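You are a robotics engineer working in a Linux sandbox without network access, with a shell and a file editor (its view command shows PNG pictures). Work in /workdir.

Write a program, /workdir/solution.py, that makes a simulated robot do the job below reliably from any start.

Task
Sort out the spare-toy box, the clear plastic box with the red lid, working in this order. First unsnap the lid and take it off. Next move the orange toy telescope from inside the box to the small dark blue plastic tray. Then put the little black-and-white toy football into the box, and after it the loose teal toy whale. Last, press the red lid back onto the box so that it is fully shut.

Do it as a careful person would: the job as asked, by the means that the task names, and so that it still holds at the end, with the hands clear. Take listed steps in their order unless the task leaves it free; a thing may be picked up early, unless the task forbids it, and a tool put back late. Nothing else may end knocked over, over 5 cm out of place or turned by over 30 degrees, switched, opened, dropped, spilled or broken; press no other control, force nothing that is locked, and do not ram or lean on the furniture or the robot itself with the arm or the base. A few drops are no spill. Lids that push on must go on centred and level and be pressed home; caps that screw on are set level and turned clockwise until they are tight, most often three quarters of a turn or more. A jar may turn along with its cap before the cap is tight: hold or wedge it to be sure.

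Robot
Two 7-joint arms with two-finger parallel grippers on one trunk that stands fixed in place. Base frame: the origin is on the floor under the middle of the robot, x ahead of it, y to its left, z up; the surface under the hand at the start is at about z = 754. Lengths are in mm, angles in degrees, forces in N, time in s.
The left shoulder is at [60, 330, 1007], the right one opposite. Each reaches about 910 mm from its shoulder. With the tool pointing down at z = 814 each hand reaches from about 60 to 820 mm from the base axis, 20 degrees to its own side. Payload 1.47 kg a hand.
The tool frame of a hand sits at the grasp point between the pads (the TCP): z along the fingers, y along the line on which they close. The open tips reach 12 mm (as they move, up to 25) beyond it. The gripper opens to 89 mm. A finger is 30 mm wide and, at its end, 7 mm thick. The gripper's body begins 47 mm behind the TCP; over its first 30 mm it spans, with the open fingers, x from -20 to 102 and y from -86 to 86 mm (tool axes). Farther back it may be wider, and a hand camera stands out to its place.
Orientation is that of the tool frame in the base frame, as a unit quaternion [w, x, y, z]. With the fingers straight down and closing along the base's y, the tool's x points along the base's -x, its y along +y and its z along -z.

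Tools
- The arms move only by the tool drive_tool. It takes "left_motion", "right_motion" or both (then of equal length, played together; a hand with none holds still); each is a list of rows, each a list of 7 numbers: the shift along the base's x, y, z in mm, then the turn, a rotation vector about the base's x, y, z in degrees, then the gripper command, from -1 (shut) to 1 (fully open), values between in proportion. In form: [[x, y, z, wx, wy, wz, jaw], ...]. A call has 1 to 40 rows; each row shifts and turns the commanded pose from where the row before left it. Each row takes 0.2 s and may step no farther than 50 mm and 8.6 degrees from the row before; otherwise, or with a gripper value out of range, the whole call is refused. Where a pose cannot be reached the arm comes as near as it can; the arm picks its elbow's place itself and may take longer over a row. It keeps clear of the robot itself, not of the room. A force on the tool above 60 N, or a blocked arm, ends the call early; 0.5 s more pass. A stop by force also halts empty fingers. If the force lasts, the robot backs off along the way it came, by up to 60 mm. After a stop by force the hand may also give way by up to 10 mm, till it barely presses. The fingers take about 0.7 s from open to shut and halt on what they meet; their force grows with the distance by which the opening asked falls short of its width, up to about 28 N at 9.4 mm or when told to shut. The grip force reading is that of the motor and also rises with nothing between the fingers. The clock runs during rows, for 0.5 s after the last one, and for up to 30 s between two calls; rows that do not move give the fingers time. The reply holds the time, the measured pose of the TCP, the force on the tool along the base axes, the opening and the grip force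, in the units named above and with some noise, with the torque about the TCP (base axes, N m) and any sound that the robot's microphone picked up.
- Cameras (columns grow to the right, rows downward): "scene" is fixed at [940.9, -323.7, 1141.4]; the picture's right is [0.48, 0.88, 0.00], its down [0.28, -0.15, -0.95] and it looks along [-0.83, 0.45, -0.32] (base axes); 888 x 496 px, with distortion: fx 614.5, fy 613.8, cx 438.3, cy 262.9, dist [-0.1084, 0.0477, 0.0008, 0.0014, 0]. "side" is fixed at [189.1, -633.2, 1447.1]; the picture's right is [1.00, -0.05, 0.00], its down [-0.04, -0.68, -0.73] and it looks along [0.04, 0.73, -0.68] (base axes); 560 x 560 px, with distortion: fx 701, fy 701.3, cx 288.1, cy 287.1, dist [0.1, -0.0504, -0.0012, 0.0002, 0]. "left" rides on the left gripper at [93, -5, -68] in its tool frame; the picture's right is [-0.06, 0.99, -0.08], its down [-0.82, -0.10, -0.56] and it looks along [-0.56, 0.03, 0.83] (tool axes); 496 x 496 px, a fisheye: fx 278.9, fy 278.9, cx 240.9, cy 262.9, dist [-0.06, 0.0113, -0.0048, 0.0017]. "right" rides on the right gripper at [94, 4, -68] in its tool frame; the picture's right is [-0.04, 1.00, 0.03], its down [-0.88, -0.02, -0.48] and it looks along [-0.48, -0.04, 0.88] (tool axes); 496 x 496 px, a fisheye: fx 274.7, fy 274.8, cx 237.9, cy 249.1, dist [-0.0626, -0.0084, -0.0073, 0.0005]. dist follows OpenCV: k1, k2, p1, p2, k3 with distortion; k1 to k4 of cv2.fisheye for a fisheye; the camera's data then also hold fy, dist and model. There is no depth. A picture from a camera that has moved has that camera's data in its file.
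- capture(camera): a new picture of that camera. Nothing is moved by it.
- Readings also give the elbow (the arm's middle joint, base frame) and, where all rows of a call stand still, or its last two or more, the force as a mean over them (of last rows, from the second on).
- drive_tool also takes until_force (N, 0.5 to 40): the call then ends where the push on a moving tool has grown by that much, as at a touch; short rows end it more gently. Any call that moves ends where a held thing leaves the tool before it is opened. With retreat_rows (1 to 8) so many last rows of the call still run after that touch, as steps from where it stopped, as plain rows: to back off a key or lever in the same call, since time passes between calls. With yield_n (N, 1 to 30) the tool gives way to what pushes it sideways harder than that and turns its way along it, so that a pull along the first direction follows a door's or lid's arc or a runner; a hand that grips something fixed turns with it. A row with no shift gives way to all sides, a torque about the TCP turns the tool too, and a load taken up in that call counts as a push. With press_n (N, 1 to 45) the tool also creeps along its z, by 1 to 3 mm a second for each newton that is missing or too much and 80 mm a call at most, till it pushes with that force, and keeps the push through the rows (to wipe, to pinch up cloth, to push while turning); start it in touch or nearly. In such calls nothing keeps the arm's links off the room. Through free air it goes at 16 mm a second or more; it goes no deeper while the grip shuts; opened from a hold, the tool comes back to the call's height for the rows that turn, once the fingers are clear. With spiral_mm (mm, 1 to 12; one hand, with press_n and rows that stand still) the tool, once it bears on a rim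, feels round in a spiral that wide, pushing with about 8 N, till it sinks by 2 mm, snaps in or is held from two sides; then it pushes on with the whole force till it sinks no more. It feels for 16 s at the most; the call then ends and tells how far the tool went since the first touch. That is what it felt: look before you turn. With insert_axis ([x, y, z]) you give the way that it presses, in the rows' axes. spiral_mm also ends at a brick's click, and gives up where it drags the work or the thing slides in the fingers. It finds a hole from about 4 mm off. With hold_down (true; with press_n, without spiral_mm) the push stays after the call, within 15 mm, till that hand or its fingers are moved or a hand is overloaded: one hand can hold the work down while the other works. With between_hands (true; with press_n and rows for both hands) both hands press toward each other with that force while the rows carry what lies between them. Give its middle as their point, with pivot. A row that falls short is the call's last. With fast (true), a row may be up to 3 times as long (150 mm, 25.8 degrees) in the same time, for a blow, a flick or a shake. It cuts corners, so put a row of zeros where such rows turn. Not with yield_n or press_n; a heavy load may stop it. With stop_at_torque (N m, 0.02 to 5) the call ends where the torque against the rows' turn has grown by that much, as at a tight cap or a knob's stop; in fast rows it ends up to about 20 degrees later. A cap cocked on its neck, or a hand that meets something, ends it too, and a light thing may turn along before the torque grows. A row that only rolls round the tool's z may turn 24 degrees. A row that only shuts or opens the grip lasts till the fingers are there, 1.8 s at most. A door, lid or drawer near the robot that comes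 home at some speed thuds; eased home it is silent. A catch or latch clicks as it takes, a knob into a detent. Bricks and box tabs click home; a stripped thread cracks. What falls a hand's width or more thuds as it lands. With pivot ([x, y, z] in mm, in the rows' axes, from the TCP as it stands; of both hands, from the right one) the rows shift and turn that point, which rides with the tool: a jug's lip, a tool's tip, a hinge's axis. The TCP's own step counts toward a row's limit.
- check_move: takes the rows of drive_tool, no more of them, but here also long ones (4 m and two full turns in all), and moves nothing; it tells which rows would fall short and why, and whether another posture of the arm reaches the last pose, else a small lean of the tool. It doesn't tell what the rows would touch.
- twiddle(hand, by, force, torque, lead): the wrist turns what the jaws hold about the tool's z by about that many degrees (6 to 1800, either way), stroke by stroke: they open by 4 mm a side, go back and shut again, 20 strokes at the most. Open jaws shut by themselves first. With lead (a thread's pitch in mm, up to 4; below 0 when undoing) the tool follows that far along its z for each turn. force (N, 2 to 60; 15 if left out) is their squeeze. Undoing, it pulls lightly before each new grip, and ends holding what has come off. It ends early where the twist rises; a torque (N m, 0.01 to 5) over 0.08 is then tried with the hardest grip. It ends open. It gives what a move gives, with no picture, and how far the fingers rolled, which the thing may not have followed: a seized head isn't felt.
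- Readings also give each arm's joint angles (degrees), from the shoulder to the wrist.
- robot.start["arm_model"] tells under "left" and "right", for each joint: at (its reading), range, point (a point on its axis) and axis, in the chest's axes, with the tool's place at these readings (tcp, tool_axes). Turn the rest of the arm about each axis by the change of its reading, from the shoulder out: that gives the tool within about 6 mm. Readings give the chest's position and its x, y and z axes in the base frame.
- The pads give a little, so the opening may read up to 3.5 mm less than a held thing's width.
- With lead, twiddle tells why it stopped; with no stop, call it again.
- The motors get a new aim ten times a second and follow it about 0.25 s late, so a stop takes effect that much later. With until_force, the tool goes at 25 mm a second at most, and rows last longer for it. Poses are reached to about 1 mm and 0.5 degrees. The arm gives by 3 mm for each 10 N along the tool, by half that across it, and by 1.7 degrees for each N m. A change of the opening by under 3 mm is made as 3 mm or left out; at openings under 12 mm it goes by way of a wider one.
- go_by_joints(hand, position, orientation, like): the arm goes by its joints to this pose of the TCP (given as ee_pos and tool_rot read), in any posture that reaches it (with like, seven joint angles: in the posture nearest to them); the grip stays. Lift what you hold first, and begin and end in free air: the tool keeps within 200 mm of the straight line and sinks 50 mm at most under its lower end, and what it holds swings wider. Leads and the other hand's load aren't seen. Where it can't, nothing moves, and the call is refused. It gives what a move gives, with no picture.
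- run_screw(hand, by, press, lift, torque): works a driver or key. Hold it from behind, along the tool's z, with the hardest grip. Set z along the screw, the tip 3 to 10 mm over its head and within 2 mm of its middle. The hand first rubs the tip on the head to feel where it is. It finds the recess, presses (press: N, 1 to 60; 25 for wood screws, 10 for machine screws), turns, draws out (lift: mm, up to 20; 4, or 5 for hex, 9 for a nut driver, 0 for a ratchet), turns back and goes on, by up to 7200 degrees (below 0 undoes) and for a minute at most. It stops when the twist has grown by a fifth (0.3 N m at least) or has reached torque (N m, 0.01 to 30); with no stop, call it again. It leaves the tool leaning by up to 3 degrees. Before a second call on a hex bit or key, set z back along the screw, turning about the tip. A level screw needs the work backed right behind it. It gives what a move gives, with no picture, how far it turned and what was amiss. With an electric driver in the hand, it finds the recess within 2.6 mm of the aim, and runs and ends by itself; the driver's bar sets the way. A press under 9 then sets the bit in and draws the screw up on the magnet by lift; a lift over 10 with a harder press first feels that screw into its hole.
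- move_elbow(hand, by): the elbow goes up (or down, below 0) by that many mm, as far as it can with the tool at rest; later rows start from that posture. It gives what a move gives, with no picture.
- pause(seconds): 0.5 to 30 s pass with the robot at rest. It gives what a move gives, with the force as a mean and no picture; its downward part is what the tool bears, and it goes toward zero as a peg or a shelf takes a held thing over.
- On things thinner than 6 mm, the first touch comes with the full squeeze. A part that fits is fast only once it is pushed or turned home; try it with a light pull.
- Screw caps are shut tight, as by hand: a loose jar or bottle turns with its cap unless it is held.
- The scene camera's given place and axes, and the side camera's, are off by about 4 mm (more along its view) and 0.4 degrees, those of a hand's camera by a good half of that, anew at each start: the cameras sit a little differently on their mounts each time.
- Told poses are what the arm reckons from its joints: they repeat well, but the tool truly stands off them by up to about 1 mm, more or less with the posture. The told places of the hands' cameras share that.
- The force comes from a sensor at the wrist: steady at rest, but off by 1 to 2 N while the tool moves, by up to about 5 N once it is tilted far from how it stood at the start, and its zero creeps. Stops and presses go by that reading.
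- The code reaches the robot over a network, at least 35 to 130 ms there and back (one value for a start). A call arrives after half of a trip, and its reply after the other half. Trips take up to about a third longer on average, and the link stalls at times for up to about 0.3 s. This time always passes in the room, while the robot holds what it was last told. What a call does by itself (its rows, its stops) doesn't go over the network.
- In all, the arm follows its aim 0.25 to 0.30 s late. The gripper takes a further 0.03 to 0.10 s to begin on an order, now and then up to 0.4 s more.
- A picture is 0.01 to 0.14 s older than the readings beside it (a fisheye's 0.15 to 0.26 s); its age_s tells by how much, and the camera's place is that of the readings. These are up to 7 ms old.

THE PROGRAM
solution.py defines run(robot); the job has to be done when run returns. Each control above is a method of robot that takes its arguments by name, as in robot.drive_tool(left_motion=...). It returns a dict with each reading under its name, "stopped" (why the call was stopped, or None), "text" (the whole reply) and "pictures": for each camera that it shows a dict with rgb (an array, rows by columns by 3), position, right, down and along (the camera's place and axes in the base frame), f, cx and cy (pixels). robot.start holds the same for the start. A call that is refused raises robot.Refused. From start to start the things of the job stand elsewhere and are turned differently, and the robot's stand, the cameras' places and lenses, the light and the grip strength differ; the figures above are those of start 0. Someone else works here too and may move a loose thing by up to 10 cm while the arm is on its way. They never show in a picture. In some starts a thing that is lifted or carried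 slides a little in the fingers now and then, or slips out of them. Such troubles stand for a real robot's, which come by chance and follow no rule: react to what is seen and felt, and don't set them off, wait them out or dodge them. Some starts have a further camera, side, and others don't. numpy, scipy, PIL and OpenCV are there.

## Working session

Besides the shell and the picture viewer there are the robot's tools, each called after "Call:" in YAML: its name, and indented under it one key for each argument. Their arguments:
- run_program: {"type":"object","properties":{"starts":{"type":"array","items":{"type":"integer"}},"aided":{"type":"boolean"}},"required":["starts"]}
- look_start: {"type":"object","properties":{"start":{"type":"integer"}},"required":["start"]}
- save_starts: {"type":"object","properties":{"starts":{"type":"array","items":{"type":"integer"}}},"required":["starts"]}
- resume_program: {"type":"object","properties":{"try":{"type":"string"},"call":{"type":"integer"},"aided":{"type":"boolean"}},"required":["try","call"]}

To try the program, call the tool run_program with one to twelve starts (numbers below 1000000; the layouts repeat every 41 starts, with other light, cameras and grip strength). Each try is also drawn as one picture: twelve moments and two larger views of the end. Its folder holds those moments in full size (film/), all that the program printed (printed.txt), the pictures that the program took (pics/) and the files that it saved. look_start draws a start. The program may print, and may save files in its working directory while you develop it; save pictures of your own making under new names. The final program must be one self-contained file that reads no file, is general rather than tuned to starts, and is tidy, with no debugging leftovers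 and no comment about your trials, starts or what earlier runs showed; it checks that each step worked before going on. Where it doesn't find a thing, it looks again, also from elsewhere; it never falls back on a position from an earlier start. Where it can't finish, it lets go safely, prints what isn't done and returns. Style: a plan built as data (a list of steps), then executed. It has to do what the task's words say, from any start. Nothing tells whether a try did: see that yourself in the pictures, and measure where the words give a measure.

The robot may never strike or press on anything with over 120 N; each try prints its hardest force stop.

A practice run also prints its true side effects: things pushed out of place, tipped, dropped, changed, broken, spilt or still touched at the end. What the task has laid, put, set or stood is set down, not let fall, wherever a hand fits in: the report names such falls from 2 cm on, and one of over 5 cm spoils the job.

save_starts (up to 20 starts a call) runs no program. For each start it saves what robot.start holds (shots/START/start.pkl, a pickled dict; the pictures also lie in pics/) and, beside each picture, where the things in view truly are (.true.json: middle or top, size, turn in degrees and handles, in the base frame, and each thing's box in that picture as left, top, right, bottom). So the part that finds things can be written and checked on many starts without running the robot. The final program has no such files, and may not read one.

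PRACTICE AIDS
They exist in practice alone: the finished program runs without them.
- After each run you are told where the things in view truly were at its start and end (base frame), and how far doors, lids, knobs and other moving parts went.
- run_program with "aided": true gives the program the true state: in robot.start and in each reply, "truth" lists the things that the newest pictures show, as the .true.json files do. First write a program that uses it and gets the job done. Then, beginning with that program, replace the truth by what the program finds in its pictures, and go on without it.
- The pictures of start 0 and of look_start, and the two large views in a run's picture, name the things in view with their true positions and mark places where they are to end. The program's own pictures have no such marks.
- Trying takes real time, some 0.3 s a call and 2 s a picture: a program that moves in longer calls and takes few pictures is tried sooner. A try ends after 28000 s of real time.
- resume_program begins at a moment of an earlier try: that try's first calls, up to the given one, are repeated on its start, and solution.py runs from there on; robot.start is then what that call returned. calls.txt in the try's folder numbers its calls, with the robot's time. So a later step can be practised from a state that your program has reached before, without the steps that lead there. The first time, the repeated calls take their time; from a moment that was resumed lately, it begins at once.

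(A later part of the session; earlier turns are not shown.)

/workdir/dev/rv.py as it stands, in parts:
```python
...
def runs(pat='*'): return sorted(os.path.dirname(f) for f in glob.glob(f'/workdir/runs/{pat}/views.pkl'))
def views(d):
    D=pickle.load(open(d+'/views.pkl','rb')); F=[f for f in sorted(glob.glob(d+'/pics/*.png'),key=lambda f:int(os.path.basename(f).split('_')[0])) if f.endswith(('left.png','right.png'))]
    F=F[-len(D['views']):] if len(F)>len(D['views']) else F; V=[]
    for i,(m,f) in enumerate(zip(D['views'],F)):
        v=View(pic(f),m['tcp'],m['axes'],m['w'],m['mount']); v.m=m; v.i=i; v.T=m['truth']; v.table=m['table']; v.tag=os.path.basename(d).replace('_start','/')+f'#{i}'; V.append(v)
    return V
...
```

Call:
run_program:
  starts: [0,2,3,7,11,14,15,16,24,28]
  aided: true

```text
start 0: the program ran to its end; ended at 205 s after 108 calls; force stops 0; side effects: none; picture: runs/019_start0/film.png
truly, at the start (base frame, mm): spare toy box middle [359.0, 164.0, 785.0], turned -166.0 degrees; toy telescope middle [359.0, 164.0, 768.0], turned 104.0 degrees; toy tray top [305.0, -182.0, 758.0], turned -130.0 degrees; toy football middle [229.0, -9.0, 763.0], turned 17.0 degrees; spares box top [359.0, 164.0, 758.0], turned -166.0 degrees; toy whale middle [357.0, 58.0, 762.0], turned -35.0 degrees; lid middle [359.0, 164.0, 814.0], turned -166.0 degrees; wrapped card stack middle [650.0, 302.0, 786.0], turned 164.0 degrees; wrapped card stack middle [649.0, 301.0, 777.0], turned 165.0 degrees; wrapped card stack middle [659.0, 224.0, 786.0], turned -106.0 degrees; wrapped card stack middle [650.0, 303.0, 769.0], turned 164.0 degrees; wrapped card stack middle [658.0, 223.0, 777.0], turned -105.0 degrees; wrapped card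 stack middle [649.0, 302.0, 760.0], turned 165.0 degrees; ink-stained blank top left dust flap middle [511.0, 475.0, 755.0], turned to -0.0 degrees (shut -30.0, open 110.0); bag of card stacks middle [670.0, 266.0, 773.0]; wrapped card stack middle [659.0, 224.0, 769.0], turned -106.0 degrees
truly, at the end (base frame, mm): spare toy box middle [361.0, 161.0, 785.0], turned -166.0 degrees; toy telescope middle [313.0, -174.0, 768.0], turned 50.0 degrees; toy tray top [306.0, -182.0, 758.0], turned -130.0 degrees; toy football middle [337.0, 155.0, 767.0], turned 54.0 degrees; spares box top [361.0, 161.0, 758.0], turned -166.0 degrees; toy whale middle [393.0, 158.0, 766.0], turned 2.0 degrees; mug middle [519.0, -415.0, 800.0], turned 22.0 degrees; flask cup middle [604.0, -333.0, 986.0], turned 121.0 degrees; ink-stained blank top left dust flap middle [511.0, 475.0, 755.0], turned to -0.0 degrees (shut -30.0, open 110.0); ink-stained blank top lid tab middle [507.0, 519.0, 755.0], turned to 0.0 degrees (shut 0.0, open 90.0); vacuum flask middle [604.0, -333.0, 881.0], turned 121.0 degrees; ink-stained blank top lid middle [521.0, 514.0, 755.0], turned to 90.0 degrees (shut 0.0, open 100.0); lid middle [361.0, 161.0, 814.0], turned -166.0 degrees; ink-stained blank top right dust flap middle [530.0, 534.0, 756.0], turned to 0.0 degrees (shut -30.0, open 110.0); sponge middle [498.0, 641.0, 771.0]; ink-stained blank barcode panel middle [559.0, 459.0, 755.0], turned to 3.0 degrees (shut 1.0, open 179.0)
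truly, parts that move: ink-stained blank top left dust flap turns from -30 (shut) to 110 (open) degrees: -0 at the start, -0 to -0 on the way, -0 at the end; ink-stained blank top lid tab turns from 0 (shut) to 90 (open) degrees: 0 at the start, 0 to 0 on the way, 0 at the end; ink-stained blank top lid turns from 0 (shut) to 100 (open) degrees: 90 at the start, 90 to 90 on the way, 90 at the end; ink-stained blank barcode panel turns from 1 (shut) to 179 (open) degrees: 3 at the start, 3 to 3 on the way, 3 at the end; ink-stained blank front panel turns from 1 (shut) to 179 (open) degrees: 3 at the start, 3 to 3 on the way, 3 at the end; ink-stained blank top right dust flap turns from -30 (shut) to 110 (open) degrees: 0 at the start, 0 to 0 on the way, 0 at the end; ink-stained blank side panel turns from 3 (shut) to 90 (open) degrees: 3 at the start, 3 to 3 on the way, 3 at the end; ink-stained blank bottom flap turns from 0 (shut) to 100 (open) degrees: 90 at the start, 90 to 90 on the way, 90 at the end

start 2: the program ran to its end; ended at 215 s after 108 calls; force stops 0; side effects: none; picture: runs/019_start2/film.png
truly, at the start (base frame, mm): spare toy box middle [373.0, 51.0, 787.0], turned 172.0 degrees; toy telescope middle [373.0, 51.0, 771.0], turned 82.0 degrees; toy tray top [257.0, -164.0, 761.0], turned -16.0 degrees; toy football middle [405.0, -202.0, 766.0], turned 146.0 degrees; spares box top [373.0, 51.0, 761.0], turned 172.0 degrees; toy whale middle [372.0, -250.0, 765.0], turned 163.0 degrees; flask cup middle [662.0, -482.0, 989.0], turned 82.0 degrees; vacuum flask middle [662.0, -482.0, 884.0], turned 82.0 degrees; lid middle [373.0, 51.0, 816.0], turned 172.0 degrees; toy spade middle [645.0, -197.0, 760.0],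 turned 167.0 degrees; toy dinosaur middle [664.0, -204.0, 763.0], turned 97.0 degrees; toy bear middle [707.0, -251.0, 763.0], turned -129.0 degrees; toy bear middle [690.0, -196.0, 763.0], turned 137.0 degrees; toy horse middle [705.0, -218.0, 761.0], turned -73.0 degrees; top green flat box blank top lid tab middle [722.0, -369.0, 763.0], turned to -0.0 degrees (shut 0.0, open 90.0); mug middle [489.0, -578.0, 807.0], turned 104.0 degrees
truly, at the end (base frame, mm): spare toy box middle [377.0, 41.0, 787.0], turned 172.0 degrees; toy telescope middle [263.0, -166.0, 771.0], turned -16.0 degrees; toy tray top [257.0, -164.0, 761.0], turned -16.0 degrees; toy football middle [350.0, 48.0, 770.0], turned -95.0 degrees; spares box top [377.0, 41.0, 761.0], turned 172.0 degrees; toy whale middle [407.0, 45.0, 769.0], turned -178.0 degrees; mug middle [489.0, -578.0, 807.0], turned 104.0 degrees; flask cup middle [662.0, -482.0, 989.0], turned 82.0 degrees; ink-stained blank top right dust flap middle [524.0, 397.0, 759.0], turned to 0.0 degrees (shut -30.0, open 110.0); ink-stained blank top lid tab middle [514.0, 371.0, 757.0], turned to 0.0 degrees (shut 0.0, open 90.0); sponge middle [545.0, 522.0, 773.0]; ink-stained blank top lid middle [528.0, 375.0, 757.0], turned to 90.0 degrees (shut 0.0, open 100.0); ink-stained blank top left dust flap middle [543.0, 337.0, 758.0], turned to -0.0 degrees (shut -30.0, open 110.0); ink-stained blank side panel middle [572.0, 412.0, 759.0], turned to 3.0 degrees (shut 3.0, open 90.0); vacuum flask middle [662.0, -482.0, 884.0], turned 82.0 degrees; small tray middle [257.0, -164.0, 770.0], turned -16.0 degrees
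truly, parts that move: top green flat box blank top lid tab turns from 0 (shut) to 90 (open) degrees: -0 at the start, -0 to -0 on the way, -0 at the end; ink-stained blank top left dust flap turns from -30 (shut) to 110 (open) degrees: -0 at the start, -0 to -0 on the way, -0 at the end; ink-stained blank top lid tab turns from 0 (shut) to 90 (open) degrees: 0 at the start, 0 to 0 on the way, 0 at the end; ink-stained blank top lid turns from 0 (shut) to 100 (open) degrees: 90 at the start, 90 to 90 on the way, 90 at the end; ink-stained blank top right dust flap turns from -30 (shut) to 110 (open) degrees: 0 at the start, 0 to 0 on the way, 0 at the end; ink-stained blank front panel turns from 1 (shut) to 179 (open) degrees: 3 at the start, 3 to 3 on the way, 3 at the end; ink-stained blank side panel turns from 3 (shut) to 90 (open) degrees: 3 at the start, 3 to 3 on the way, 3 at the end; ink-stained blank barcode panel turns from 1 (shut) to 179 (open) degrees: 3 at the start, 3 to 3 on the way, 3 at the end

start 3: the program ran to its end; ended at 210 s after 108 calls; force stops 0; side effects: none; picture: runs/019_start3/film.png
truly, at the start (base frame, mm): spare toy box middle [434.0, 29.0, 789.0], turned 177.0 degrees; toy telescope middle [434.0, 29.0, 772.0], turned 87.0 degrees; toy tray top [308.0, -145.0, 762.0], turned -72.0 degrees; toy football middle [313.0, -262.0, 767.0], turned 42.0 degrees; spares box top [434.0, 29.0, 763.0], turned 177.0 degrees; toy whale middle [335.0, -310.0, 766.0], turned -164.0 degrees; flask cup middle [654.0, -424.0, 991.0], turned 151.0 degrees; lid middle [434.0, 29.0, 818.0], turned 177.0 degrees; vacuum flask middle [654.0, -424.0, 885.0], turned 151.0 degrees; mug middle [531.0, -528.0, 804.0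], turned 38.0 degrees; small tray middle [308.0, -145.0, 770.0], turned -72.0 degrees; toy spade middle [701.0, -237.0, 762.0], turned 165.0 degrees; toy dinosaur middle [720.0, -245.0, 764.0], turned 95.0 degrees
truly, at the end (base frame, mm): spare toy box middle [435.0, 22.0, 789.0], turned 178.0 degrees; toy telescope middle [310.0, -155.0, 772.0], turned -72.0 degrees; toy tray top [308.0, -145.0, 762.0], turned -72.0 degrees; toy football middle [404.0, 25.0, 771.0], turned 48.0 degrees; spares box top [435.0, 22.0, 763.0], turned 178.0 degrees; toy whale middle [463.0, 29.0, 770.0], turned -176.0 degrees; mug middle [531.0, -528.0, 804.0], turned 38.0 degrees; flask cup middle [654.0, -424.0, 991.0], turned 151.0 degrees; vacuum flask middle [654.0, -424.0, 885.0], turned 151.0 degrees; small tray middle [308.0, -145.0, 770.0], turned -72.0 degrees; sponge middle [634.0, 486.0, 775.0]
truly, parts that move: ink-stained blank top right dust flap turns from -30 (shut) to 110 (open) degrees: 0 at the start, 0 to 0 on the way, 0 at the end; ink-stained blank top lid tab turns from 0 (shut) to 90 (open) degrees: 0 at the start, 0 to 0 on the way, 0 at the end; ink-stained blank top lid turns from 0 (shut) to 100 (open) degrees: 90 at the start, 90 to 90 on the way, 90 at the end; ink-stained blank side panel turns from 3 (shut) to 90 (open) degrees: 3 at the start, 3 to 3 on the way, 3 at the end; ink-stained blank top left dust flap turns from -30 (shut) to 110 (open) degrees: -0 at the start, -0 to -0 on the way, -0 at the end; ink-stained blank front panel turns from 1 (shut) to 179 (open) degrees: 3 at the start, 3 to 3 on the way, 3 at the end

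start 7: the program ran to its end; ended at 215 s after 108 calls; force stops 0; side effects: none; picture: runs/019_start7/film.png
truly, at the start (base frame, mm): spare toy box middle [420.0, 45.0, 779.0], turned 160.0 degrees; toy telescope middle [420.0, 45.0, 762.0], turned 70.0 degrees; toy tray top [341.0, -220.0, 752.0], turned 2.0 degrees; toy football middle [472.0, -337.0, 757.0], turned -124.0 degrees; spares box top [420.0, 45.0, 752.0], turned 160.0 degrees; toy whale middle [502.0, -215.0, 756.0], turned 69.0 degrees; lid middle [420.0, 45.0, 808.0], turned 160.0 degrees; small tray middle [341.0, -220.0, 760.0], turned 2.0 degrees; wrapped card stack middle [720.0, 86.0, 779.0], turned -110.0 degrees; wrapped card stack middle [717.0, 165.0, 779.0], turned 160.0 degrees; wrapped card stack middle [720.0, 85.0, 771.0], turned -109.0 degrees; wrapped card stack middle [717.0, 164.0, 771.0], turned 161.0 degrees; wrapped card stack middle [720.0, 86.0, 763.0], turned -110.0 degrees; wrapped card stack middle [717.0, 166.0, 763.0], turned 160.0 degrees; ink-stained blank top left dust flap middle [592.0, 329.0, 749.0], turned to -0.0 degrees (shut -30.0, open 110.0); wrapped card stack middle [720.0, 84.0, 754.0], turned -109.0 degrees
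truly, at the end (base frame, mm): spare toy box middle [423.0, 38.0, 779.0], turned 160.0 degrees; toy telescope middle [349.0, -221.0, 762.0], turned 2.0 degrees; toy tray top [341.0, -220.0, 752.0], turned 2.0 degrees; toy football middle [384.0, 26.0, 761.0], turned -10.0 degrees; spares box top [423.0, 38.0, 752.0], turned 160.0 degrees; toy whale middle [453.0, 35.0, 760.0], turned 168.0 degrees; small tray middle [341.0, -220.0, 760.0], turned 2.0 degrees; mug middle [595.0, -482.0, 792.0], turned 81.0 degrees; ink-stained blank top lid tab middle [563.0, 362.0, 749.0], turned to 0.0 degrees (shut 0.0, open 90.0); ink-stained blank top right dust flap middle [572.0, 388.0, 750.0], turned to 0.0 degrees (shut -30.0, open 110.0); sponge middle [591.0, 514.0, 765.0]; ink-stained blank top lid middle [577.0, 366.0, 749.0], turned to 90.0 degrees (shut 0.0, open 100.0); ink-stained blank top left dust flap middle [592.0, 329.0, 749.0], turned to -0.0 degrees (shut -30.0, open 110.0); flask cup middle [733.0, -442.0, 980.0], turned 148.0 degrees; ink-stained blank side panel middle [620.0, 404.0, 750.0], turned to 3.0 degrees (shut 3.0, open 90.0); ink-stained blank middle [627.0, 383.0, 749.0], turned 108.0 degrees
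truly, parts that move: ink-stained blank top left dust flap turns from -30 (shut) to 110 (open) degrees: -0 at the start, -0 to -0 on the way, -0 at the end; ink-stained blank top lid tab turns from 0 (shut) to 90 (open) degrees: 0 at the start, 0 to 0 on the way, 0 at the end; ink-stained blank top lid turns from 0 (shut) to 100 (open) degrees: 90 at the start, 90 to 90 on the way, 90 at the end; ink-stained blank top right dust flap turns from -30 (shut) to 110 (open) degrees: 0 at the start, 0 to 0 on the way, 0 at the end; ink-stained blank front panel turns from 1 (shut) to 179 (open) degrees: 3 at the start, 3 to 3 on the way, 3 at the end; ink-stained blank side panel turns from 3 (shut) to 90 (open) degrees: 3 at the start, 3 to 3 on the way, 3 at the end; ink-stained blank barcode panel turns from 1 (shut) to 179 (open) degrees: 3 at the start, 3 to 3 on the way, 3 at the end; top green flat box blank top lid tab turns from 0 (shut) to 90 (open) degrees: -0 at the start, -0 to -0 on the way, -0 at the end

start 11: the program ran to its end; ended at 257 s after 139 calls; force stops 0; side effects: none; picture: runs/019_start11/film.png
truly, at the start (base frame, mm): spare toy box middle [411.0, 112.0, 789.0], turned 164.0 degrees; toy telescope middle [411.0, 112.0, 773.0], turned 74.0 degrees; toy tray top [364.0, -82.0, 763.0], turned 28.0 degrees; toy football middle [464.0, -164.0, 767.0], turned -152.0 degrees; spares box top [411.0, 112.0, 763.0], turned 164.0 degrees; toy whale middle [479.0, -62.0, 767.0], turned 56.0 degrees; lid middle [411.0, 112.0, 818.0], turned 164.0 degrees; small tray middle [364.0, -82.0, 772.0], turned 28.0 degrees; flask cup middle [623.0, -338.0, 991.0], turned 93.0 degrees; vacuum flask middle [623.0, -338.0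, 886.0], turned 93.0 degrees; ink-stained blank top left dust flap middle [584.0, 397.0, 760.0], turned to -0.0 degrees (shut -30.0, open 110.0); ink-stained blank top lid tab middle [555.0, 430.0, 759.0], turned to 0.0 degrees (shut 0.0, open 90.0); ink-stained blank top lid middle [568.0, 435.0, 759.0], turned to 90.0 degrees (shut 0.0, open 100.0); wrapped card stack middle [711.0, 235.0, 792.0], turned 160.0 degrees; wrapped card stack middle [711.0, 234.0, 783.0], turned 161.0 degrees; ink-stained blank top right dust flap middle [564.0, 456.0, 761.0], turned to 0.0 degrees (shut -30.0, open 110.0)
truly, at the end (base frame, mm): spare toy box middle [414.0, 107.0, 789.0], turned 172.0 degrees; toy telescope middle [370.0, -80.0, 773.0], turned 28.0 degrees; toy tray top [362.0, -83.0, 763.0], turned 28.0 degrees; toy football middle [388.0, 133.0, 771.0], turned 57.0 degrees; spares box top [414.0, 107.0, 763.0], turned 172.0 degrees; toy whale middle [441.0, 96.0, 771.0], turned -20.0 degrees; flask cup middle [623.0, -338.0, 991.0], turned 93.0 degrees; mug middle [563.0, -497.0, 804.0], turned 90.0 degrees; vacuum flask middle [623.0, -338.0, 886.0], turned 93.0 degrees; ink-stained blank top lid tab middle [555.0, 430.0, 759.0], turned to 0.0 degrees (shut 0.0, open 90.0); ink-stained blank top right dust flap middle [564.0, 456.0, 761.0], turned to 0.0 degrees (shut -30.0, open 110.0); ink-stained blank top lid middle [568.0, 435.0, 759.0], turned to 90.0 degrees (shut 0.0, open 100.0); ink-stained blank top left dust flap middle [584.0, 397.0, 760.0], turned to -0.0 degrees (shut -30.0, open 110.0); sponge middle [581.0, 583.0, 775.0]; ink-stained blank side panel middle [612.0, 473.0, 761.0], turned to 3.0 degrees (shut 3.0, open 90.0); lid middle [414.0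, 107.0, 818.0], turned 172.0 degrees
truly, parts that move: ink-stained blank top left dust flap turns from -30 (shut) to 110 (open) degrees: -0 at the start, -0 to -0 on the way, -0 at the end; ink-stained blank top lid tab turns from 0 (shut) to 90 (open) degrees: 0 at the start, 0 to 0 on the way, 0 at the end; ink-stained blank top lid turns from 0 (shut) to 100 (open) degrees: 90 at the start, 90 to 90 on the way, 90 at the end; ink-stained blank top right dust flap turns from -30 (shut) to 110 (open) degrees: 0 at the start, 0 to 0 on the way, 0 at the end; ink-stained blank barcode panel turns from 1 (shut) to 179 (open) degrees: 3 at the start, 3 to 3 on the way, 3 at the end; ink-stained blank front panel turns from 1 (shut) to 179 (open) degrees: 3 at the start, 3 to 3 on the way, 3 at the end; ink-stained blank side panel turns from 3 (shut) to 90 (open) degrees: 3 at the start, 3 to 3 on the way, 3 at the end
put the whale into the box: there is no room for the whale in the box

start 14: the program ran to its end; ended at 302 s after 173 calls; force stops 0; side effects: none; picture: runs/019_start14/film.png
truly, at the start (base frame, mm): spare toy box middle [538.0, 184.0, 790.0], turned 175.0 degrees; toy telescope middle [538.0, 184.0, 774.0], turned 85.0 degrees; toy tray top [655.0, -163.0, 764.0], turned 132.0 degrees; toy football middle [403.0, -87.0, 768.0], turned 165.0 degrees; spares box top [538.0, 184.0, 764.0], turned 175.0 degrees; toy whale middle [467.0, -33.0, 767.0], turned 55.0 degrees; lid middle [538.0, 184.0, 819.0], turned 175.0 degrees
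truly, at the end (base frame, mm): spare toy box middle [538.0, 179.0, 790.0], turned 175.0 degrees; toy telescope middle [651.0, -158.0, 774.0], turned 133.0 degrees; toy tray top [655.0, -163.0, 764.0], turned 132.0 degrees; toy football middle [510.0, 188.0, 772.0], turned 87.0 degrees; spares box top [538.0, 179.0, 764.0], turned 175.0 degrees; toy whale middle [565.0, 169.0, 771.0], turned -17.0 degrees; lid middle [538.0, 179.0, 819.0], turned 175.0 degrees
truly, parts that move: ink-stained blank top left dust flap turns from -30 (shut) to 110 (open) degrees: -0 at the start, -0 to -0 on the way, -0 at the end; ink-stained blank top lid tab turns from 0 (shut) to 90 (open) degrees: 0 at the start, 0 to 0 on the way, 0 at the end; ink-stained blank top lid turns from 0 (shut) to 100 (open) degrees: 90 at the start, 90 to 90 on the way, 90 at the end; ink-stained blank top right dust flap turns from -30 (shut) to 110 (open) degrees: 0 at the start, 0 to 0 on the way, 0 at the end; ink-stained blank front panel turns from 1 (shut) to 179 (open) degrees: 3 at the start, 3 to 3 on the way, 3 at the end; ink-stained blank side panel turns from 3 (shut) to 90 (open) degrees: 3 at the start, 3 to 3 on the way, 3 at the end; ink-stained blank barcode panel turns from 1 (shut) to 179 (open) degrees: 3 at the start, 3 to 3 on the way, 3 at the end; top green flat box blank top lid tab turns from 0 (shut) to 90 (open) degrees: -0 at the start, -0 to -0 on the way, -0 at the end
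unsnap the lid and take it off: the left arm was stopped in row 7 (left hand): the held thing left the tool; the commanded pose is
press the lid back onto the box: the left arm was stopped in row 2 (left hand): the held thing left the tool; the commanded pose i
press the lid back onto the box: the left arm was stopped in row 1 (left hand): the held thing left the tool; the commanded pose i

start 15: the program ran to its end; ended at 194 s after 104 calls; force stops 0; side effects: none; picture: runs/019_start15/film.png
truly, at the start (base frame, mm): spare toy box middle [428.0, 160.0, 787.0], turned -158.0 degrees; toy telescope middle [428.0, 160.0, 771.0], turned 112.0 degrees; toy tray top [376.0, -7.0, 761.0], turned 81.0 degrees; toy football middle [420.0, -222.0, 765.0], turned -32.0 degrees; spares box top [428.0, 160.0, 761.0], turned -158.0 degrees; toy whale middle [465.0, 56.0, 765.0], turned 25.0 degrees; flask cup middle [660.0, -290.0, 989.0], turned 135.0 degrees; small tray middle [376.0, -7.0, 770.0], turned 81.0 degrees; vacuum flask middle [660.0, -290.0, 884.0], turned 135.0 degrees; lid middle [428.0, 160.0, 816.0], turned -158.0 degrees; ink-stained blank top left dust flap middle [585.0, 459.0, 758.0], turned to -0.0 degrees (shut -30.0, open 110.0); wrapped card stack middle [710.0, 299.0, 788.0], turned 164.0 degrees; wrapped card stack middle [709.0, 299.0, 780.0], turned 166.0 degrees; ink-stained blank top lid tab middle [561.0, 496.0, 757.0], turned to 0.0 degrees (shut 0.0, open 90.0); ink-stained blank top lid middle [575.0, 499.0, 757.0], turned to 90.0 degrees (shut 0.0, open 100.0); ink-stained blank barcode panel middle [635.0, 468.0, 758.0], turned to 3.0 degrees (shut 1.0, open 179.0)
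truly, at the end (base frame, mm): spare toy box middle [431.0, 192.0, 787.0], turned -159.0 degrees; toy telescope middle [381.0, 0.0, 771.0], turned 82.0 degrees; toy tray top [379.0, -6.0, 761.0], turned 82.0 degrees; toy football middle [404.0, 180.0, 769.0], turned 26.0 degrees; spares box top [431.0, 192.0, 761.0], turned -159.0 degrees; toy whale middle [465.0, 56.0, 765.0], turned 25.0 degrees; lid middle [378.0, 316.0, 771.0], turned -157.0 degrees; ink-stained blank top lid tab middle [561.0, 496.0, 757.0], turned to 0.0 degrees (shut 0.0, open 90.0); flask cup middle [660.0, -290.0, 989.0], turned 135.0 degrees; ink-stained blank top lid middle [575.0, 499.0, 757.0], turned to 90.0 degrees (shut 0.0, open 100.0); ink-stained blank top right dust flap middle [574.0, 521.0, 759.0], turned to 0.0 degrees (shut -30.0, open 110.0); ink-stained blank top left dust flap middle [585.0, 459.0, 758.0], turned to -0.0 degrees (shut -30.0, open 110.0); sponge middle [558.0, 639.0, 773.0]; vacuum flask middle [660.0, -290.0, 884.0], turned 135.0 degrees; ink-stained blank front panel middle [631.0, 490.0, 759.0], turned to 3.0 degrees (shut 1.0, open 179.0); ink-stained blank side panel middle [624.0, 529.0, 759.0], turned to 3.0 degrees (shut 3.0, open 90.0)
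truly, parts that move: ink-stained blank top left dust flap turns from -30 (shut) to 110 (open) degrees: -0 at the start, -0 to -0 on the way, -0 at the end; ink-stained blank top lid tab turns from 0 (shut) to 90 (open) degrees: 0 at the start, 0 to 0 on the way, 0 at the end; ink-stained blank top lid turns from 0 (shut) to 100 (open) degrees: 90 at the start, 90 to 90 on the way, 90 at the end; ink-stained blank barcode panel turns from 1 (shut) to 179 (open) degrees: 3 at the start, 3 to 3 on the way, 3 at the end; ink-stained blank top right dust flap turns from -30 (shut) to 110 (open) degrees: 0 at the start, 0 to 0 on the way, 0 at the end; ink-stained blank front panel turns from 1 (shut) to 179 (open) degrees: 3 at the start, 3 to 3 on the way, 3 at the end; ink-stained blank side panel turns from 3 (shut) to 90 (open) degrees: 3 at the start, 3 to 3 on the way, 3 at the end
put the whale into the box: the fingers did not get down beside the whale
put the whale into the box: the fingers did not get down beside the whale
put the whale into the box: the fingers did not get down beside the whale
put the whale into the box: the fingers did not get down beside the whale
put the whale into the box: the fingers did not get down beside the whale
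put the whale into the box: the fingers did not get down beside the whale
Not done: put the whale into the box
Not done: press the lid back onto the box

start 16: the program ran to its end; ended at 229 s after 123 calls; force stops 0; side effects: none; picture: runs/019_start16/film.png
truly, at the start (base frame, mm): spare toy box middle [433.0, 154.0, 789.0], turned 168.0 degrees; toy telescope middle [433.0, 154.0, 772.0], turned 78.0 degrees; toy tray top [357.0, -125.0, 763.0], turned -90.0 degrees; toy football middle [408.0, -269.0, 767.0], turned -131.0 degrees; spares box top [433.0, 154.0, 763.0], turned 168.0 degrees; toy whale middle [479.0, -182.0, 766.0], turned 150.0 degrees; lid middle [433.0, 154.0, 818.0], turned 168.0 degrees; small tray middle [357.0, -125.0, 771.0], turned -90.0 degrees; mug middle [599.0, -406.0, 807.0], turned 76.0 degrees; flask cup middle [795.0, -252.0, 991.0], turned 95.0 degrees; vacuum flask middle [795.0, -252.0, 885.0], turned 95.0 degrees
truly, at the end (base frame, mm): spare toy box middle [435.0, 143.0, 789.0], turned 175.0 degrees; toy telescope middle [357.0, -119.0, 772.0], turned 90.0 degrees; toy tray top [358.0, -125.0, 763.0], turned -90.0 degrees; toy football middle [403.0, 150.0, 771.0], turned -123.0 degrees; spares box top [435.0, 143.0, 763.0], turned 175.0 degrees; toy whale middle [464.0, 149.0, 770.0], turned -178.0 degrees; ink-stained blank top lid tab middle [532.0, 491.0, 759.0], turned to 0.0 degrees (shut 0.0, open 90.0); ink-stained blank top right dust flap middle [537.0, 518.0, 760.0], turned to 0.0 degrees (shut -30.0, open 110.0); ink-stained blank top lid middle [545.0, 497.0, 759.0], turned to 90.0 degrees (shut 0.0, open 100.0); mug middle [599.0, -406.0, 807.0], turned 76.0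 degrees; ink-stained blank top left dust flap middle [565.0, 462.0, 759.0], turned to -0.0 degrees (shut -30.0, open 110.0); lid middle [435.0, 143.0, 818.0], turned 175.0 degrees; sponge middle [540.0, 645.0, 775.0]; ink-stained blank side panel middle [583.0, 540.0, 760.0], turned to 3.0 degrees (shut 3.0, open 90.0); ink-stained blank front panel middle [600.0, 503.0, 761.0], turned to 3.0 degrees (shut 1.0, open 179.0); small tray middle [358.0, -125.0, 771.0], turned -90.0 degrees
truly, parts that move: ink-stained blank top left dust flap turns from -30 (shut) to 110 (open) degrees: -0 at the start, -0 to -0 on the way, -0 at the end; ink-stained blank top lid tab turns from 0 (shut) to 90 (open) degrees: 0 at the start, 0 to 0 on the way, 0 at the end; ink-stained blank top lid turns from 0 (shut) to 100 (open) degrees: 90 at the start, 90 to 90 on the way, 90 at the end; ink-stained blank top right dust flap turns from -30 (shut) to 110 (open) degrees: 0 at the start, 0 to 0 on the way, 0 at the end; ink-stained blank front panel turns from 1 (shut) to 179 (open) degrees: 3 at the start, 3 to 3 on the way, 3 at the end; ink-stained blank side panel turns from 3 (shut) to 90 (open) degrees: 3 at the start, 3 to 3 on the way, 3 at the end; ink-stained blank barcode panel turns from 1 (shut) to 179 (open) degrees: 3 at the start, 3 to 3 on the way, 3 at the end
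press the lid back onto the box: the left arm was stopped in row 8 (left hand): the held thing left the tool; the commanded pose i

start 24: the program ran to its end; ended at 237 s after 124 calls; force stops 0; side effects: none; picture: runs/019_start24/film.png
truly, at the start (base frame, mm): spare toy box middle [413.0, 178.0, 780.0], turned -162.0 degrees; toy telescope middle [413.0, 178.0, 764.0], turned 108.0 degrees; toy tray top [389.0, 16.0, 754.0], turned -31.0 degrees; toy football middle [506.0, 132.0, 758.0], turned 87.0 degrees; toy whale middle [396.0, -160.0, 757.0], turned -2.0 degrees; small tray middle [389.0, 16.0, 763.0], turned -31.0 degrees; flask cup middle [767.0, -262.0, 982.0], turned 102.0 degrees; lid middle [413.0, 178.0, 809.0], turned -162.0 degrees; mug middle [615.0, -316.0, 794.0], turned 59.0 degrees; vacuum flask middle [767.0, -262.0, 876.0], turned 102.0 degrees; toy spade middle [728.0, -8.0, 753.0], turned 176.0 degrees; toy dinosaur middle [747.0, -12.0, 755.0], turned 106.0 degrees; toy bear middle [771.0, -1.0, 755.0], turned 146.0 degrees; toy fish middle [740.0, 72.0, 756.0], turned -58.0 degrees; toy bear middle [723.0, 105.0, 756.0], turned -126.0 degrees; toy horse middle [790.0, -20.0, 753.0], turned -64.0 degrees
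truly, at the end (base frame, mm): spare toy box middle [424.0, 185.0, 780.0], turned -161.0 degrees; toy telescope middle [397.0, 11.0, 764.0], turned -31.0 degrees; toy tray top [390.0, 17.0, 754.0], turned -31.0 degrees; toy football middle [392.0, 178.0, 762.0], turned 54.0 degrees; spares box top [424.0, 185.0, 754.0], turned -161.0 degrees; toy whale middle [455.0, 188.0, 761.0], turned 28.0 degrees; lid middle [424.0, 185.0, 809.0], turned -160.0 degrees; ink-stained blank top lid tab middle [566.0, 456.0, 750.0], turned to 0.0 degrees (shut 0.0, open 90.0); ink-stained blank side panel middle [561.0, 526.0, 751.0], turned to 3.0 degrees (shut 3.0, open 90.0); ink-stained blank top lid middle [570.0, 469.0, 750.0], turned to 90.0 degrees (shut 0.0, open 100.0); mug middle [615.0, -316.0, 794.0], turned 59.0 degrees; ink-stained blank front panel middle [600.0, 517.0, 752.0], turned to 3.0 degrees (shut 1.0, open 179.0); sponge middle [517.0, 687.0, 766.0]; ink-stained blank bottom flap middle [613.0, 568.0, 752.0], turned to 90.0 degrees (shut 0.0, open 100.0)
truly, parts that move: ink-stained blank top lid tab turns from 0 (shut) to 90 (open) degrees: 0 at the start, 0 to 0 on the way, 0 at the end; ink-stained blank top right dust flap turns from -30 (shut) to 110 (open) degrees: 0 at the start, 0 to 0 on the way, 0 at the end; ink-stained blank top lid turns from 0 (shut) to 100 (open) degrees: 90 at the start, 90 to 90 on the way, 90 at the end; ink-stained blank side panel turns from 3 (shut) to 90 (open) degrees: 3 at the start, 3 to 3 on the way, 3 at the end; ink-stained blank front panel turns from 1 (shut) to 179 (open) degrees: 3 at the start, 3 to 3 on the way, 3 at the end; ink-stained blank bottom flap turns from 0 (shut) to 100 (open) degrees: 90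 at the start, 90 to 90 on the way, 90 at the end; ink-stained blank bottom right dust flap turns from -30 (shut) to 110 (open) degrees: 0 at the start, 0 to 0 on the way, 0 at the end; ink-stained blank top left dust flap turns from -30 (shut) to 110 (open) degrees: -0 at the start, -0 to -0 on the way, -0 at the end
press the lid back onto the box: the fingers missed the lid's rim

start 28: the program ran to its end; ended at 229 s after 118 calls; force stops 0; side effects: none; picture: runs/019_start28/film.png
truly, at the start (base frame, mm): spare toy box middle [413.0, 103.0, 775.0], turned -176.0 degrees; toy telescope middle [413.0, 103.0, 759.0], turned 94.0 degrees; toy tray top [475.0, -141.0, 749.0], turned 108.0 degrees; toy football middle [451.0, 26.0, 753.0], turned 161.0 degrees; toy whale middle [399.0, -269.0, 753.0], turned -85.0 degrees; lid middle [413.0, 103.0, 804.0], turned -176.0 degrees; small tray middle [475.0, -141.0, 757.0], turned 108.0 degrees; flask cup middle [724.0, -309.0, 977.0], turned 157.0 degrees; vacuum flask middle [724.0, -309.0, 872.0], turned 157.0 degrees; mug middle [638.0, -419.0, 794.0], turned 93.0 degrees; toy spade middle [717.0, -129.0, 748.0], turned 170.0 degrees; toy dinosaur middle [736.0, -135.0, 751.0], turned 100.0 degrees
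truly, at the end (base frame, mm): spare toy box middle [416.0, 97.0, 775.0], turned -176.0 degrees; toy telescope middle [470.0, -134.0, 759.0], turned 109.0 degrees; toy tray top [475.0, -140.0, 749.0], turned 108.0 degrees; toy football middle [384.0, 95.0, 757.0], turned 143.0 degrees; spares box top [416.0, 97.0, 749.0], turned -176.0 degrees; toy whale middle [445.0, 105.0, 757.0], turned -167.0 degrees; ink-stained blank top lid tab middle [532.0, 411.0, 745.0], turned to 0.0 degrees (shut 0.0, open 90.0); ink-stained blank top right dust flap middle [543.0, 436.0, 747.0], turned to 0.0 degrees (shut -30.0, open 110.0); ink-stained blank top lid middle [546.0, 414.0, 745.0], turned to 90.0 degrees (shut 0.0, open 100.0); ink-stained blank top left dust flap middle [559.0, 376.0, 746.0], turned to -0.0 degrees (shut -30.0, open 110.0); ink-stained blank side panel middle [591.0, 450.0, 747.0], turned to 3.0 degrees (shut 3.0, open 90.0); mug middle [638.0, -419.0, 794.0], turned 93.0 degrees; ink-stained blank front panel middle [602.0, 411.0, 747.0], turned to 3.0 degrees (shut 1.0, open 179.0); sponge middle [588.0, 586.0, 761.0]; ink-stained blank barcode panel middle [608.0, 389.0, 746.0], turned to 3.0 degrees (shut 1.0, open 179.0); lid middle [416.0, 97.0, 804.0], turned -176.0 degrees
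truly, parts that move: ink-stained blank top left dust flap turns from -30 (shut) to 110 (open) degrees: -0 at the start, -0 to -0 on the way, -0 at the end; ink-stained blank top lid tab turns from 0 (shut) to 90 (open) degrees: 0 at the start, 0 to 0 on the way, 0 at the end; ink-stained blank top lid turns from 0 (shut) to 100 (open) degrees: 90 at the start, 90 to 90 on the way, 90 at the end; ink-stained blank top right dust flap turns from -30 (shut) to 110 (open) degrees: 0 at the start, 0 to 0 on the way, 0 at the end; ink-stained blank front panel turns from 1 (shut) to 179 (open) degrees: 3 at the start, 3 to 3 on the way, 3 at the end; ink-stained blank side panel turns from 3 (shut) to 90 (open) degrees: 3 at the start, 3 to 3 on the way, 3 at the end; ink-stained blank barcode panel turns from 1 (shut) to 179 (open) degrees: 3 at the start, 3 to 3 on the way, 3 at the end; ink-stained blank bottom flap turns from 0 (shut) to 100 (open) degrees: 90 at the start, 90 to 90 on the way, 90 at the end
put the whale into the box: the right arm was stopped in row 4 (right hand): the held thing left the tool; the commanded pose is n
```

```bash
cd /workdir/dev; python3 sm.py 019
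```

```text
019_start0 23:pop w21 w20 w17 w20 72:pickF7 w20 106:snap
     lid .97 .82 .96 1 1 e2 | tray .85 - .78 .86 e4 | whal .96 .93 .86 .86 e6 | foot .63 .73 .92 .97 .99 e2 | fit .99 .97 .91 | tele .99 .97 e4 | box 1 1 1 1 1 1 1 e1
019_start11 24:pop w20 w16 w15 73:pickF10 w13 
    !!!! put the whale into the box: there is no room for the whale in the box
    w19 137:snap
     lid .98 1 1 1 1 e1 | tray .90 .75 .85 .94 e2 | whal .76 .91 .76 .78 .78 e5 | foot 1 - 1 .98 .99 .98 .99 .98 e3 | fit .98 .99 .94 | tele 1 .97 e3 | box 1 1 1 1 1 1 1 1 1 e1
019_start14 24:pop 
    !!!! unsnap the lid and take it off: the left arm was stopped in row 7 (left hand): the held thing left the tool; the commanded pose is now 
    w21 w20 w16 w20 74:pickF7 w20 
    !!!! press the lid back onto the box: the left arm was stopped in row 2 (left hand): the held thing left the tool; the commanded pose is now
    
    !!!! press the lid back onto the box: the left arm was stopped in row 1 (left hand): the held thing left the tool; the commanded pose is now
    171:snap
     lid .94 .99 1 1 1 .98 .99 1 1 1 1 1 1 .99 e2 | tray .62 - .76 .84 e3 | whal .82 .62 .88 .83 e7 | foot .94 - .98 .98 .99 e3 | fit 1.00 .96 .95 1.00 .97 .96 .92 1.00 | tele 1 .97 e4 | box 1 1 1 1 1 .91 1 .95 e2
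019_start15 24:pop w21 w20 w16 
    !!!! put the whale into the box: the fingers did not get down beside the whale
    
    !!!! put the whale into the box: the fingers did not get down beside the whale
    
    !!!! put the whale into the box: the fingers did not get down beside the whale
    
    !!!! put the whale into the box: the fingers did not get down beside the whale
    
    !!!! put the whale into the box: the fingers did not get down beside the whale
    
    !!!! put the whale into the box: the fingers did not get down beside the whale
    
    !!!! Not done: put the whale into the box
    
    !!!! Not done: press the lid back onto the box
   
     lid .88 1 .99 e1 | tray .83 .69 .81 .89 e3 | whal .64 .63 .66 .66 .64 .65 .66 .65 e5 | foot .98 - .97 .92 e58 | fit .99 | tele .99 .97 e4 | box 1 1 1 - - - - - - e2
019_start16 24:pop w21 w20 w17 w16 w26 94:pinchF7 
    !!!! press the lid back onto the box: the left arm was stopped in row 8 (left hand): the held thing left the tool; the commanded pose is now
    121:snap
     lid .95 .98 1 1 1 1 .99 e1 | tray .93 - .97 .98 e1 | whal .75 - .90 .90 e6 | foot .89 - .99 .93 .96 e2 | fit .99 1.00 .98 .93 | tele .99 .96 e2 | box .98 .98 .99 .99 .99 .98 .98 e2
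019_start2 23:pop w20 w17 w26 106:snap
     lid .99 .97 1 1 1 e1 | tray .60 - .65 .76 e3 | whal .76 - .85 .74 e2 | foot .98 - .96 .99 .97 e2 | fit 1.00 .99 .91 | tele .99 .97 e2 | box 1 1 1 1 1 1 e1
019_start24 24:pop w21 w20 w17 w26 
    !!!! press the lid back onto the box: the fingers missed the lid's rim
    122:snap
     lid .93 .97 1 1 1 1 1 e1 | tray .86 .62 .75 .87 e5 | whal .85 - .84 .79 e4 | foot 1 .92 .93 .98 .95 e2 | fit .99 .97 .97 .95 | tele .99 .98 e4 | box 1 - 1 1 1 1 1 1 e1
019_start28 23:pop w20 w16 w26 
    !!!! put the whale into the box: the right arm was stopped in row 4 (right hand): the held thing left the tool; the commanded pose is now th
    w26 116:snap
     lid .97 1 1 1 1 e2 | tray .94 - .88 .96 e1 | whal .67 - .77 .74 .70 .65 e7 | foot 1 .91 .99 .95 .99 e3 | fit 1.00 1.00 .93 | tele 1 .97 e3 | box 1 .62 1 1 1 1 1 e2
019_start3 23:pop w21 w17 w26 106:snap
     lid .96 .99 1 1 .98 e1 | tray .84 .76 .77 .85 e5 | whal .75 - .79 .80 e7 | foot .74 - .91 .96 .98 e2 | fit .93 .99 .95 | tele .98 .95 e3 | box .99 1 1 1 1 1 e1
019_start7 23:pop w20 w17 w26 106:snap
     lid .98 1 1 1 1 e1 | tray .87 - .80 .90 e2 | whal .81 - .90 .92 e4 | foot .89 - .93 .93 .95 e3 | fit 1.00 1.00 .94 | tele 1 .99 e3 | box 1 1 .99 1 1 1 e1
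```

```bash
cd /workdir/dev; sed -i "s/o.append('\\\\n    '+l\[:140\]+'\\\\n   ')/o.append('{'+re.sub('.*the held thing left.*','LOST',l.split(': ',1)[-1])[:50]+'}')/" sm.py; ./lg 019 15 | sed -n '/football into/,/^76 /p' | grep -v TRUTH | sed -n '3,4p;19,40p' | cut -c1-130; echo; ./lg 019 11 | sed -n '/whale into/,/^80 /p' | cut -c1-130; python3 - <<'E'
from rv import *
V=views(runs('019_start15')[0]); W=views(runs('019_start11')[0])
v=[v for v in V if v.m['n']==69][0]; w=[v for v in W if v.m['n']==76][0]
cv2.imwrite('/tmp/a.png',np.hstack([v.rgb,w.rgb])[...,::-1].astype('uint8'))
E
```

```text
54 LOOK #11 right
 spot football [420.9 -222.3 767.1] h0 tilt[0 0] s0.97 ERR [0.9 -0.3] 32
 spot box [432.1 191.1 818.1] h21.3 tilt[0 0] s1.00 ERR [1.1 -0.9] 0.3
 spot football [439.5 225.8 767.1] h0 tilt[0 0] s0.92 ERR [35.5 45.8] -26
 table 757.6 mounts [-1.4 0.3 0.1 -0.1 0 -0.2] [-2.2 -1.3 4.7 0.1 -0.1 -0.1]
==== put the whale into the box
68 136.5 travel<locate R [472.2 19.5 842.5] h-73 F [-0.1 0.1 -0.2] w39.6 
69 LOOK #14 right
 spot whale [466 57.9 765.6] h106.8 tilt[0 0] s0.66 ERR [1 1.9] 81.8
 spot box NONE
70 138.3 pick<move_toy R [461.8 63.5 830.6] h-73 F [0.2 0.4 -0.1] w44.4 
71 141.8 pick<move_toy R [461.2 62.5 774.1] h-73 F [-0.2 -0.1 0.6] w44.4 TOUCH
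72 142.8 pick<move_toy R [461.8 63.5 774.3] h-73 F [0 0.2 0.3] w44.4 TOUCH
73 145 pick<move_toy R [461.7 62.3 842.2] h-73 F [0.1 0 -0.4] w44.4 
!!!! put the whale into the box: the fingers did not get down beside the whale
74 146 travel<locate R [477 18.2 842] h-73 F [0.1 -0.1 -0.6] w39.6 
75 LOOK #15 right
 spot whale [459.9 56.3 765.6] h106.3 tilt[0 0] s0.66 ERR [-5.1 0.3] 81.3
 spot box NONE
76 147.4 pick<move_toy R [461.8 61.7 829.9] h-74 F [0.3 -0.1 -0.2] w44.4 

==== put the whale into the box
68 133.9 travel<locate R [507.1 -84.7 844.1] h-33 F [0.4 0.2 0] w39.6 
69 LOOK #14 right
 spot whale [478.1 -59.5 767.2] h139.2 tilt[0 0] s0.76 ERR [-0.9 2.5] 83.2
70 135.2 pick<move_toy R [471.5 -58 832.3] h-41 F [0.5 -0.3 0] w44.9 
71 140.6 pick<move_toy R [472.4 -57.3 757.9] h-41 F [0.3 0.3 0.1] w44.9 TOUCH
72 141.6 pick<move_toy R [472.2 -57.5 758.9] h-41 F [0.3 0.3 -0.3] w44.9 
73 142.8 pick<move_toy R [475 -55.3 765.9] h-41 F [1.5 0.9 9.9] w15.1 
 TRUTH toy whale [476 -65 843] 31 20 [829, 857]
74 144.6 pick<move_toy R [471.9 -58.3 844.4] h-41 F [0.5 0.1 -0.4] w13.3 
 TRUTH toy whale [406 64 843] -26 20 [829, 857]
75 146.8 travel<locate R [407.8 70.8 844.5] h-98 F [0.4 0 -0.3] w13.3 
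76 LOOK #15 right
 spot box [413.7 110.1 820.2] h-8 tilt[0 0] s1.00 ERR [-0.3 -0.9] 0
 spot football [384 112.5 768.7] h0 tilt[0 0] s0.99 ERR [-1 -2.5] 78
 TRUTH toy whale [441 98 830] -26 20 [816, 844]
77 148.5 put<move_toy R [443.3 105.5 831.8] h-98 F [0.2 0.1 -0.1] w13.3 
 TRUTH toy whale [441 98 774] -26 20 [761, 788]
78 152.1 put<move_toy R [443.6 104.7 775.7] h-98 F [0.3 0.6 0.2] w13.3 TOUCH
79 153.1 put<move_toy R [443.5 105.2 775.7] h-98 F [0.2 0.4 0.2] w13.3 TOUCH
 TRUTH toy whale [440 99 843] -26 20 [829, 857]
80 154.7 put<move_toy R [442.8 106.1 844.4] h-98 F [0.3 0 -0.2] w13.3 
!!!! put the whale into the box: there is no room for the whale in the box
 TRUTH toy whale [518 -43 844] -40 20 [830, 857]
93 174.3 travel<set_toy_aside R [521.8 -36.5 844.9] h-112 F [-0.1 0.3 -0.3] w13.3 
 TRUTH toy whale [517 -44 770] -40 20 [757, 784]
94 178.6 set_toy_aside<let_go R [521.4 -37.4 771.3] h-112 F [0.5 0.5 0.5] w13.3 TOUCH
95 179.6 set_toy_aside<let_go R [521.8 -37 771.2] h-112 F [0.2 0 0.7] w13.3 TOUCH
 TRUTH toy whale [519 -44 767] -36 0 [759, 774]
96 180.6 release<set_toy_aside R [521.8 -37 771.2] h-112 F [0.5 0.4 0] w24.5 
97 182 release<set_toy_aside R [522.2 -37.3 843.9] h-112 F [0.3 0.5 -0.5] w24.5 
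98 184.4 travel<locate R [553.1 -62.2 843.9] h-41 F [0.1 0.3 -0.1] w40.5 
99 LOOK #18 right
 spot whale [518.9 -41.6 767.2] h-135.8 tilt[0 0] s0.78 ERR [-0.1 2.4] 80.2
100 187.7 pick<move_toy R [521.6 -35.5 832.2] h-136 F [0.3 0.1 0] w45.2 
101 193.2 pick<move_toy R [522.1 -35.2 757.8] h-136 F [0.5 0.2 0.3] w45.2 TOUCH
102 193.9 pick<move_toy R [521.8 -35.5 759] h-136 F [0.5 0.3 -0.1] w45.2 
 TRUTH toy whale [523 -38 772] -63 28 [755, 789]
103 194.9 pick<move_toy R [522.8 -34.1 762.9] h-136 F [-0.3 0.2 5.8] w19.2 
 TRUTH toy whale [522 -38 854] -63 29 [836, 871]
104 196.7 pick<move_toy R [521.7 -35 844.7] h-136 F [0.2 0.1 -0.3] w19.2 
 TRUTH toy whale [411 69 854] -25 29 [836, 871]
105 198.6 travel<locate R [408.5 71.7 844.7] h-98 F [0.5 0.2 -0.2] w19.2 
106 LOOK #19 right
 spot box [413.5 111.3 820.3] h-7.9 tilt[0 0] s1.00 ERR [-0.5 -0.7] 0.1
 spot football [383.9 113.9 768.7] h0 tilt[0 0] s0.98 ERR [-1.1 -2.1] 78
 TRUTH toy whale [447 104 841] -25 29 [823, 858]
107 200 put<move_toy R [444.3 107.2 832.1] h-98 F [0.3 -0.2 0.1] w19.2 
 TRUTH toy whale [446 105 776] -25 29 [758, 793]
108 204.7 put<move_toy R [443.5 107.6 767.2] h-98 F [0.8 0.5 0.2] w19.2 TOUCH
 TRUTH toy whale [440 101 771] -20 0 [763, 778]
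109 205.7 release<put R [443.4 107.6 767.1] h-98 F [0.5 0.4 0] w29.9 
110 207.1 release<put R [443.4 106.8 844] h-98 F [0.4 0.3 -0.3] w29.9 
111 208.1 travel<locate R [408 71.5 843.8] h-98 F [0.6 0.4 0] w29.9 
112 LOOK #20 right
 spot box [413.8 110.9 820.6] h-7.9 tilt[0 0] s1.00 ERR [-0.2 -1.1] 0.1
 spot whale [441.5 101.2 767.2] h60.1 tilt[0 0] s0.78 ERR [1.5 0.2] 80.1
 table 759.2 mounts [-1.2 0 -1.4 0 0 0] [-3.1 0.5 3.1 0.3 0.1 0.1]
==== press the lid back onto the box
113 213.1 travel<rest R [298.6 -451.1 1028.6] h153 F [0.4 0.5 0] w29.9 
114 215.6 travel<locate L [363.6 117.5 900.8] h172 F [0.8 0.4 0.4] w23.1 
115 LOOK #21 left
 spot box [413 111.8 819.7] h-7.8 tilt[0 0] s1.00 ERR [-1 -0.2] 0.2
116 218.2 travel<locate L [379.8 252.2 861.3] h173 F [0.8 0.2 0.3] w23.1 
117 LOOK #22 left
 spot lid [428.6 246.1 781.5] h-7.3 tilt[0.9 3] s1.00 ERR [-0.4 0.1] -0.3
118 220.7 travel<pinch L [433.6 288 844.3] h173 F [0.6 0.4 0.2] w23.1 
119 223.1 travel<pinch L [434.1 287.6 802.5] h173 F [0.9 0.3 0.4] w22.8 
120 LOOK #23 left
 fit lid [428.1 245.9 782.2] h-7.2 tilt[0.6 3.1] s0.99 ERR [-0.9 -0.1] -0.2 moved [-0.5 -0.2 0.7]
121 225.2 pinch<put_on_lid L [432.5 288.5 790.9] h173 F [0.8 0.4 0.2] w22.8 
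122 228 pinch<put_on_lid L [433.7 288.4 777.6] h173 F [0.8 0.2 1.2] w23.1 TOUCH
123 228.8 pinch<put_on_lid L [433.9 288.4 777.4] h173 F [0.8 0.5 2.4] w22.8 
124 229.8 pinch<put_on_lid L [434.1 288.2 777.4] h173 F [0.5 0.5 3] w12.1 
 TRUTH lid [429 246 849] 173 1 [838, 859]
125 232 lift_lid<put_on_lid L [433.1 289.2 852.7] h173 F [0.7 0.3 0] w12.1 
 TRUTH lid [414 111 847] 172 1 [837, 857]
126 233.8 put_on_lid<shut_box L [418.4 153.8 850.8] h172 F [1.1 0.4 0.1] w12.1 
127 LOOK #24 left
 fit lid [411.9 110 857.7] h-7.1 tilt[-0.2 0.2] s0.94 ERR [-1.1 -1] 0.9 moved [-0.9 -1.4 2.7]
 TRUTH lid [412 119 851] 172 9 [834, 867]
128 235.2 hook_lid<put_on_lid L [416.8 162.6 848.9] h172 F [0.9 0.4 0.1] w12.1 
 TRUTH box [414 108 789] 172 0 [759, 820]
 TRUTH toy football [385 113 771] -78 3 [763, 780]
 TRUTH toy whale [441 98 771] -20 0 [763, 778]
 TRUTH lid [414 110 831] 172 9 [815, 847]
129 239.2 hook_lid<put_on_lid L [419 153.1 828.7] h172 F [0.7 0.7 0] w12.1 
 TRUTH toy football [387 120 772] -56 65 [759, 785]
 TRUTH lid [414 107 820] 172 1 [811, 830]
130 242.4 hook_lid<put_on_lid L [419.1 150.2 824.6] h172 F [0.8 0.5 1] w12.1 TOUCH
 TRUTH toy football [388 133 771] 58 151 [759, 784]
131 243.4 release<put_on_lid L [419.1 150.2 824.5] h172 F [0.8 0.5 0.3] w22.8 
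132 244.4 release<put_on_lid L [418.4 150.4 849.8] h172 F [0.8 0.3 0.3] w23.1 
133 245.4 travel<locate L [363.7 114.8 908.4] h172 F [0.8 0.8 0.3] w22.8 
134 LOOK #25 left
 spot lid [413.3 107.6 828] h-7.8 tilt[-0.1 -0.1] s1.00 ERR [-0.7 0.6] 0.2
135 247.1 travel<touch_lid L [413.9 107 845.1] h172 F [0.7 0.3 0.7] w0 
136 250 touch_lid<lid_is_seated L [413.9 107.4 823.7] h172 F [0.9 0.3 0.9] w0 TOUCH
 TRUTH box [420 103 789] 172 0 [759, 820]
 TRUTH toy football [394 129 771] 58 151 [759, 784]
 TRUTH toy whale [447 92 770] -20 0 [763, 778]
 TRUTH lid [420 103 818] 172 0 [810, 827]
137 252.6 press_lid<shut_box L [419.6 102.9 821.7] h172 F [-4.9 3.9 39.6] w0 heard: snap
 TRUTH box [414 107 789] 172 0 [759, 820]
 TRUTH toy football [388 133 771] 57 149 [759, 784]
 TRUTH toy whale [441 96 771] -20 0 [763, 778]
 TRUTH lid [414 107 818] 172 0 [810, 827]
138 254.4 press_lid<shut_box L [413.1 107.3 844.9] h172 F [0.9 0.3 0.8] w0 
 table 759.2 mounts [-1.2 0 -1.4 0 0 0] [-3.1 0.5 3.1 0.3 0.1 0.1]
==== take the hands clear
139 257 travel<rest L [299.6 451.1 1028.7] h-153 F [0.9 0.6 0.2] w0 
 table 759.2 mounts [-1.2 0 -1.4 0 0 0] [-3.1 0.5 3.1 0.3 0.1 0.1]
```

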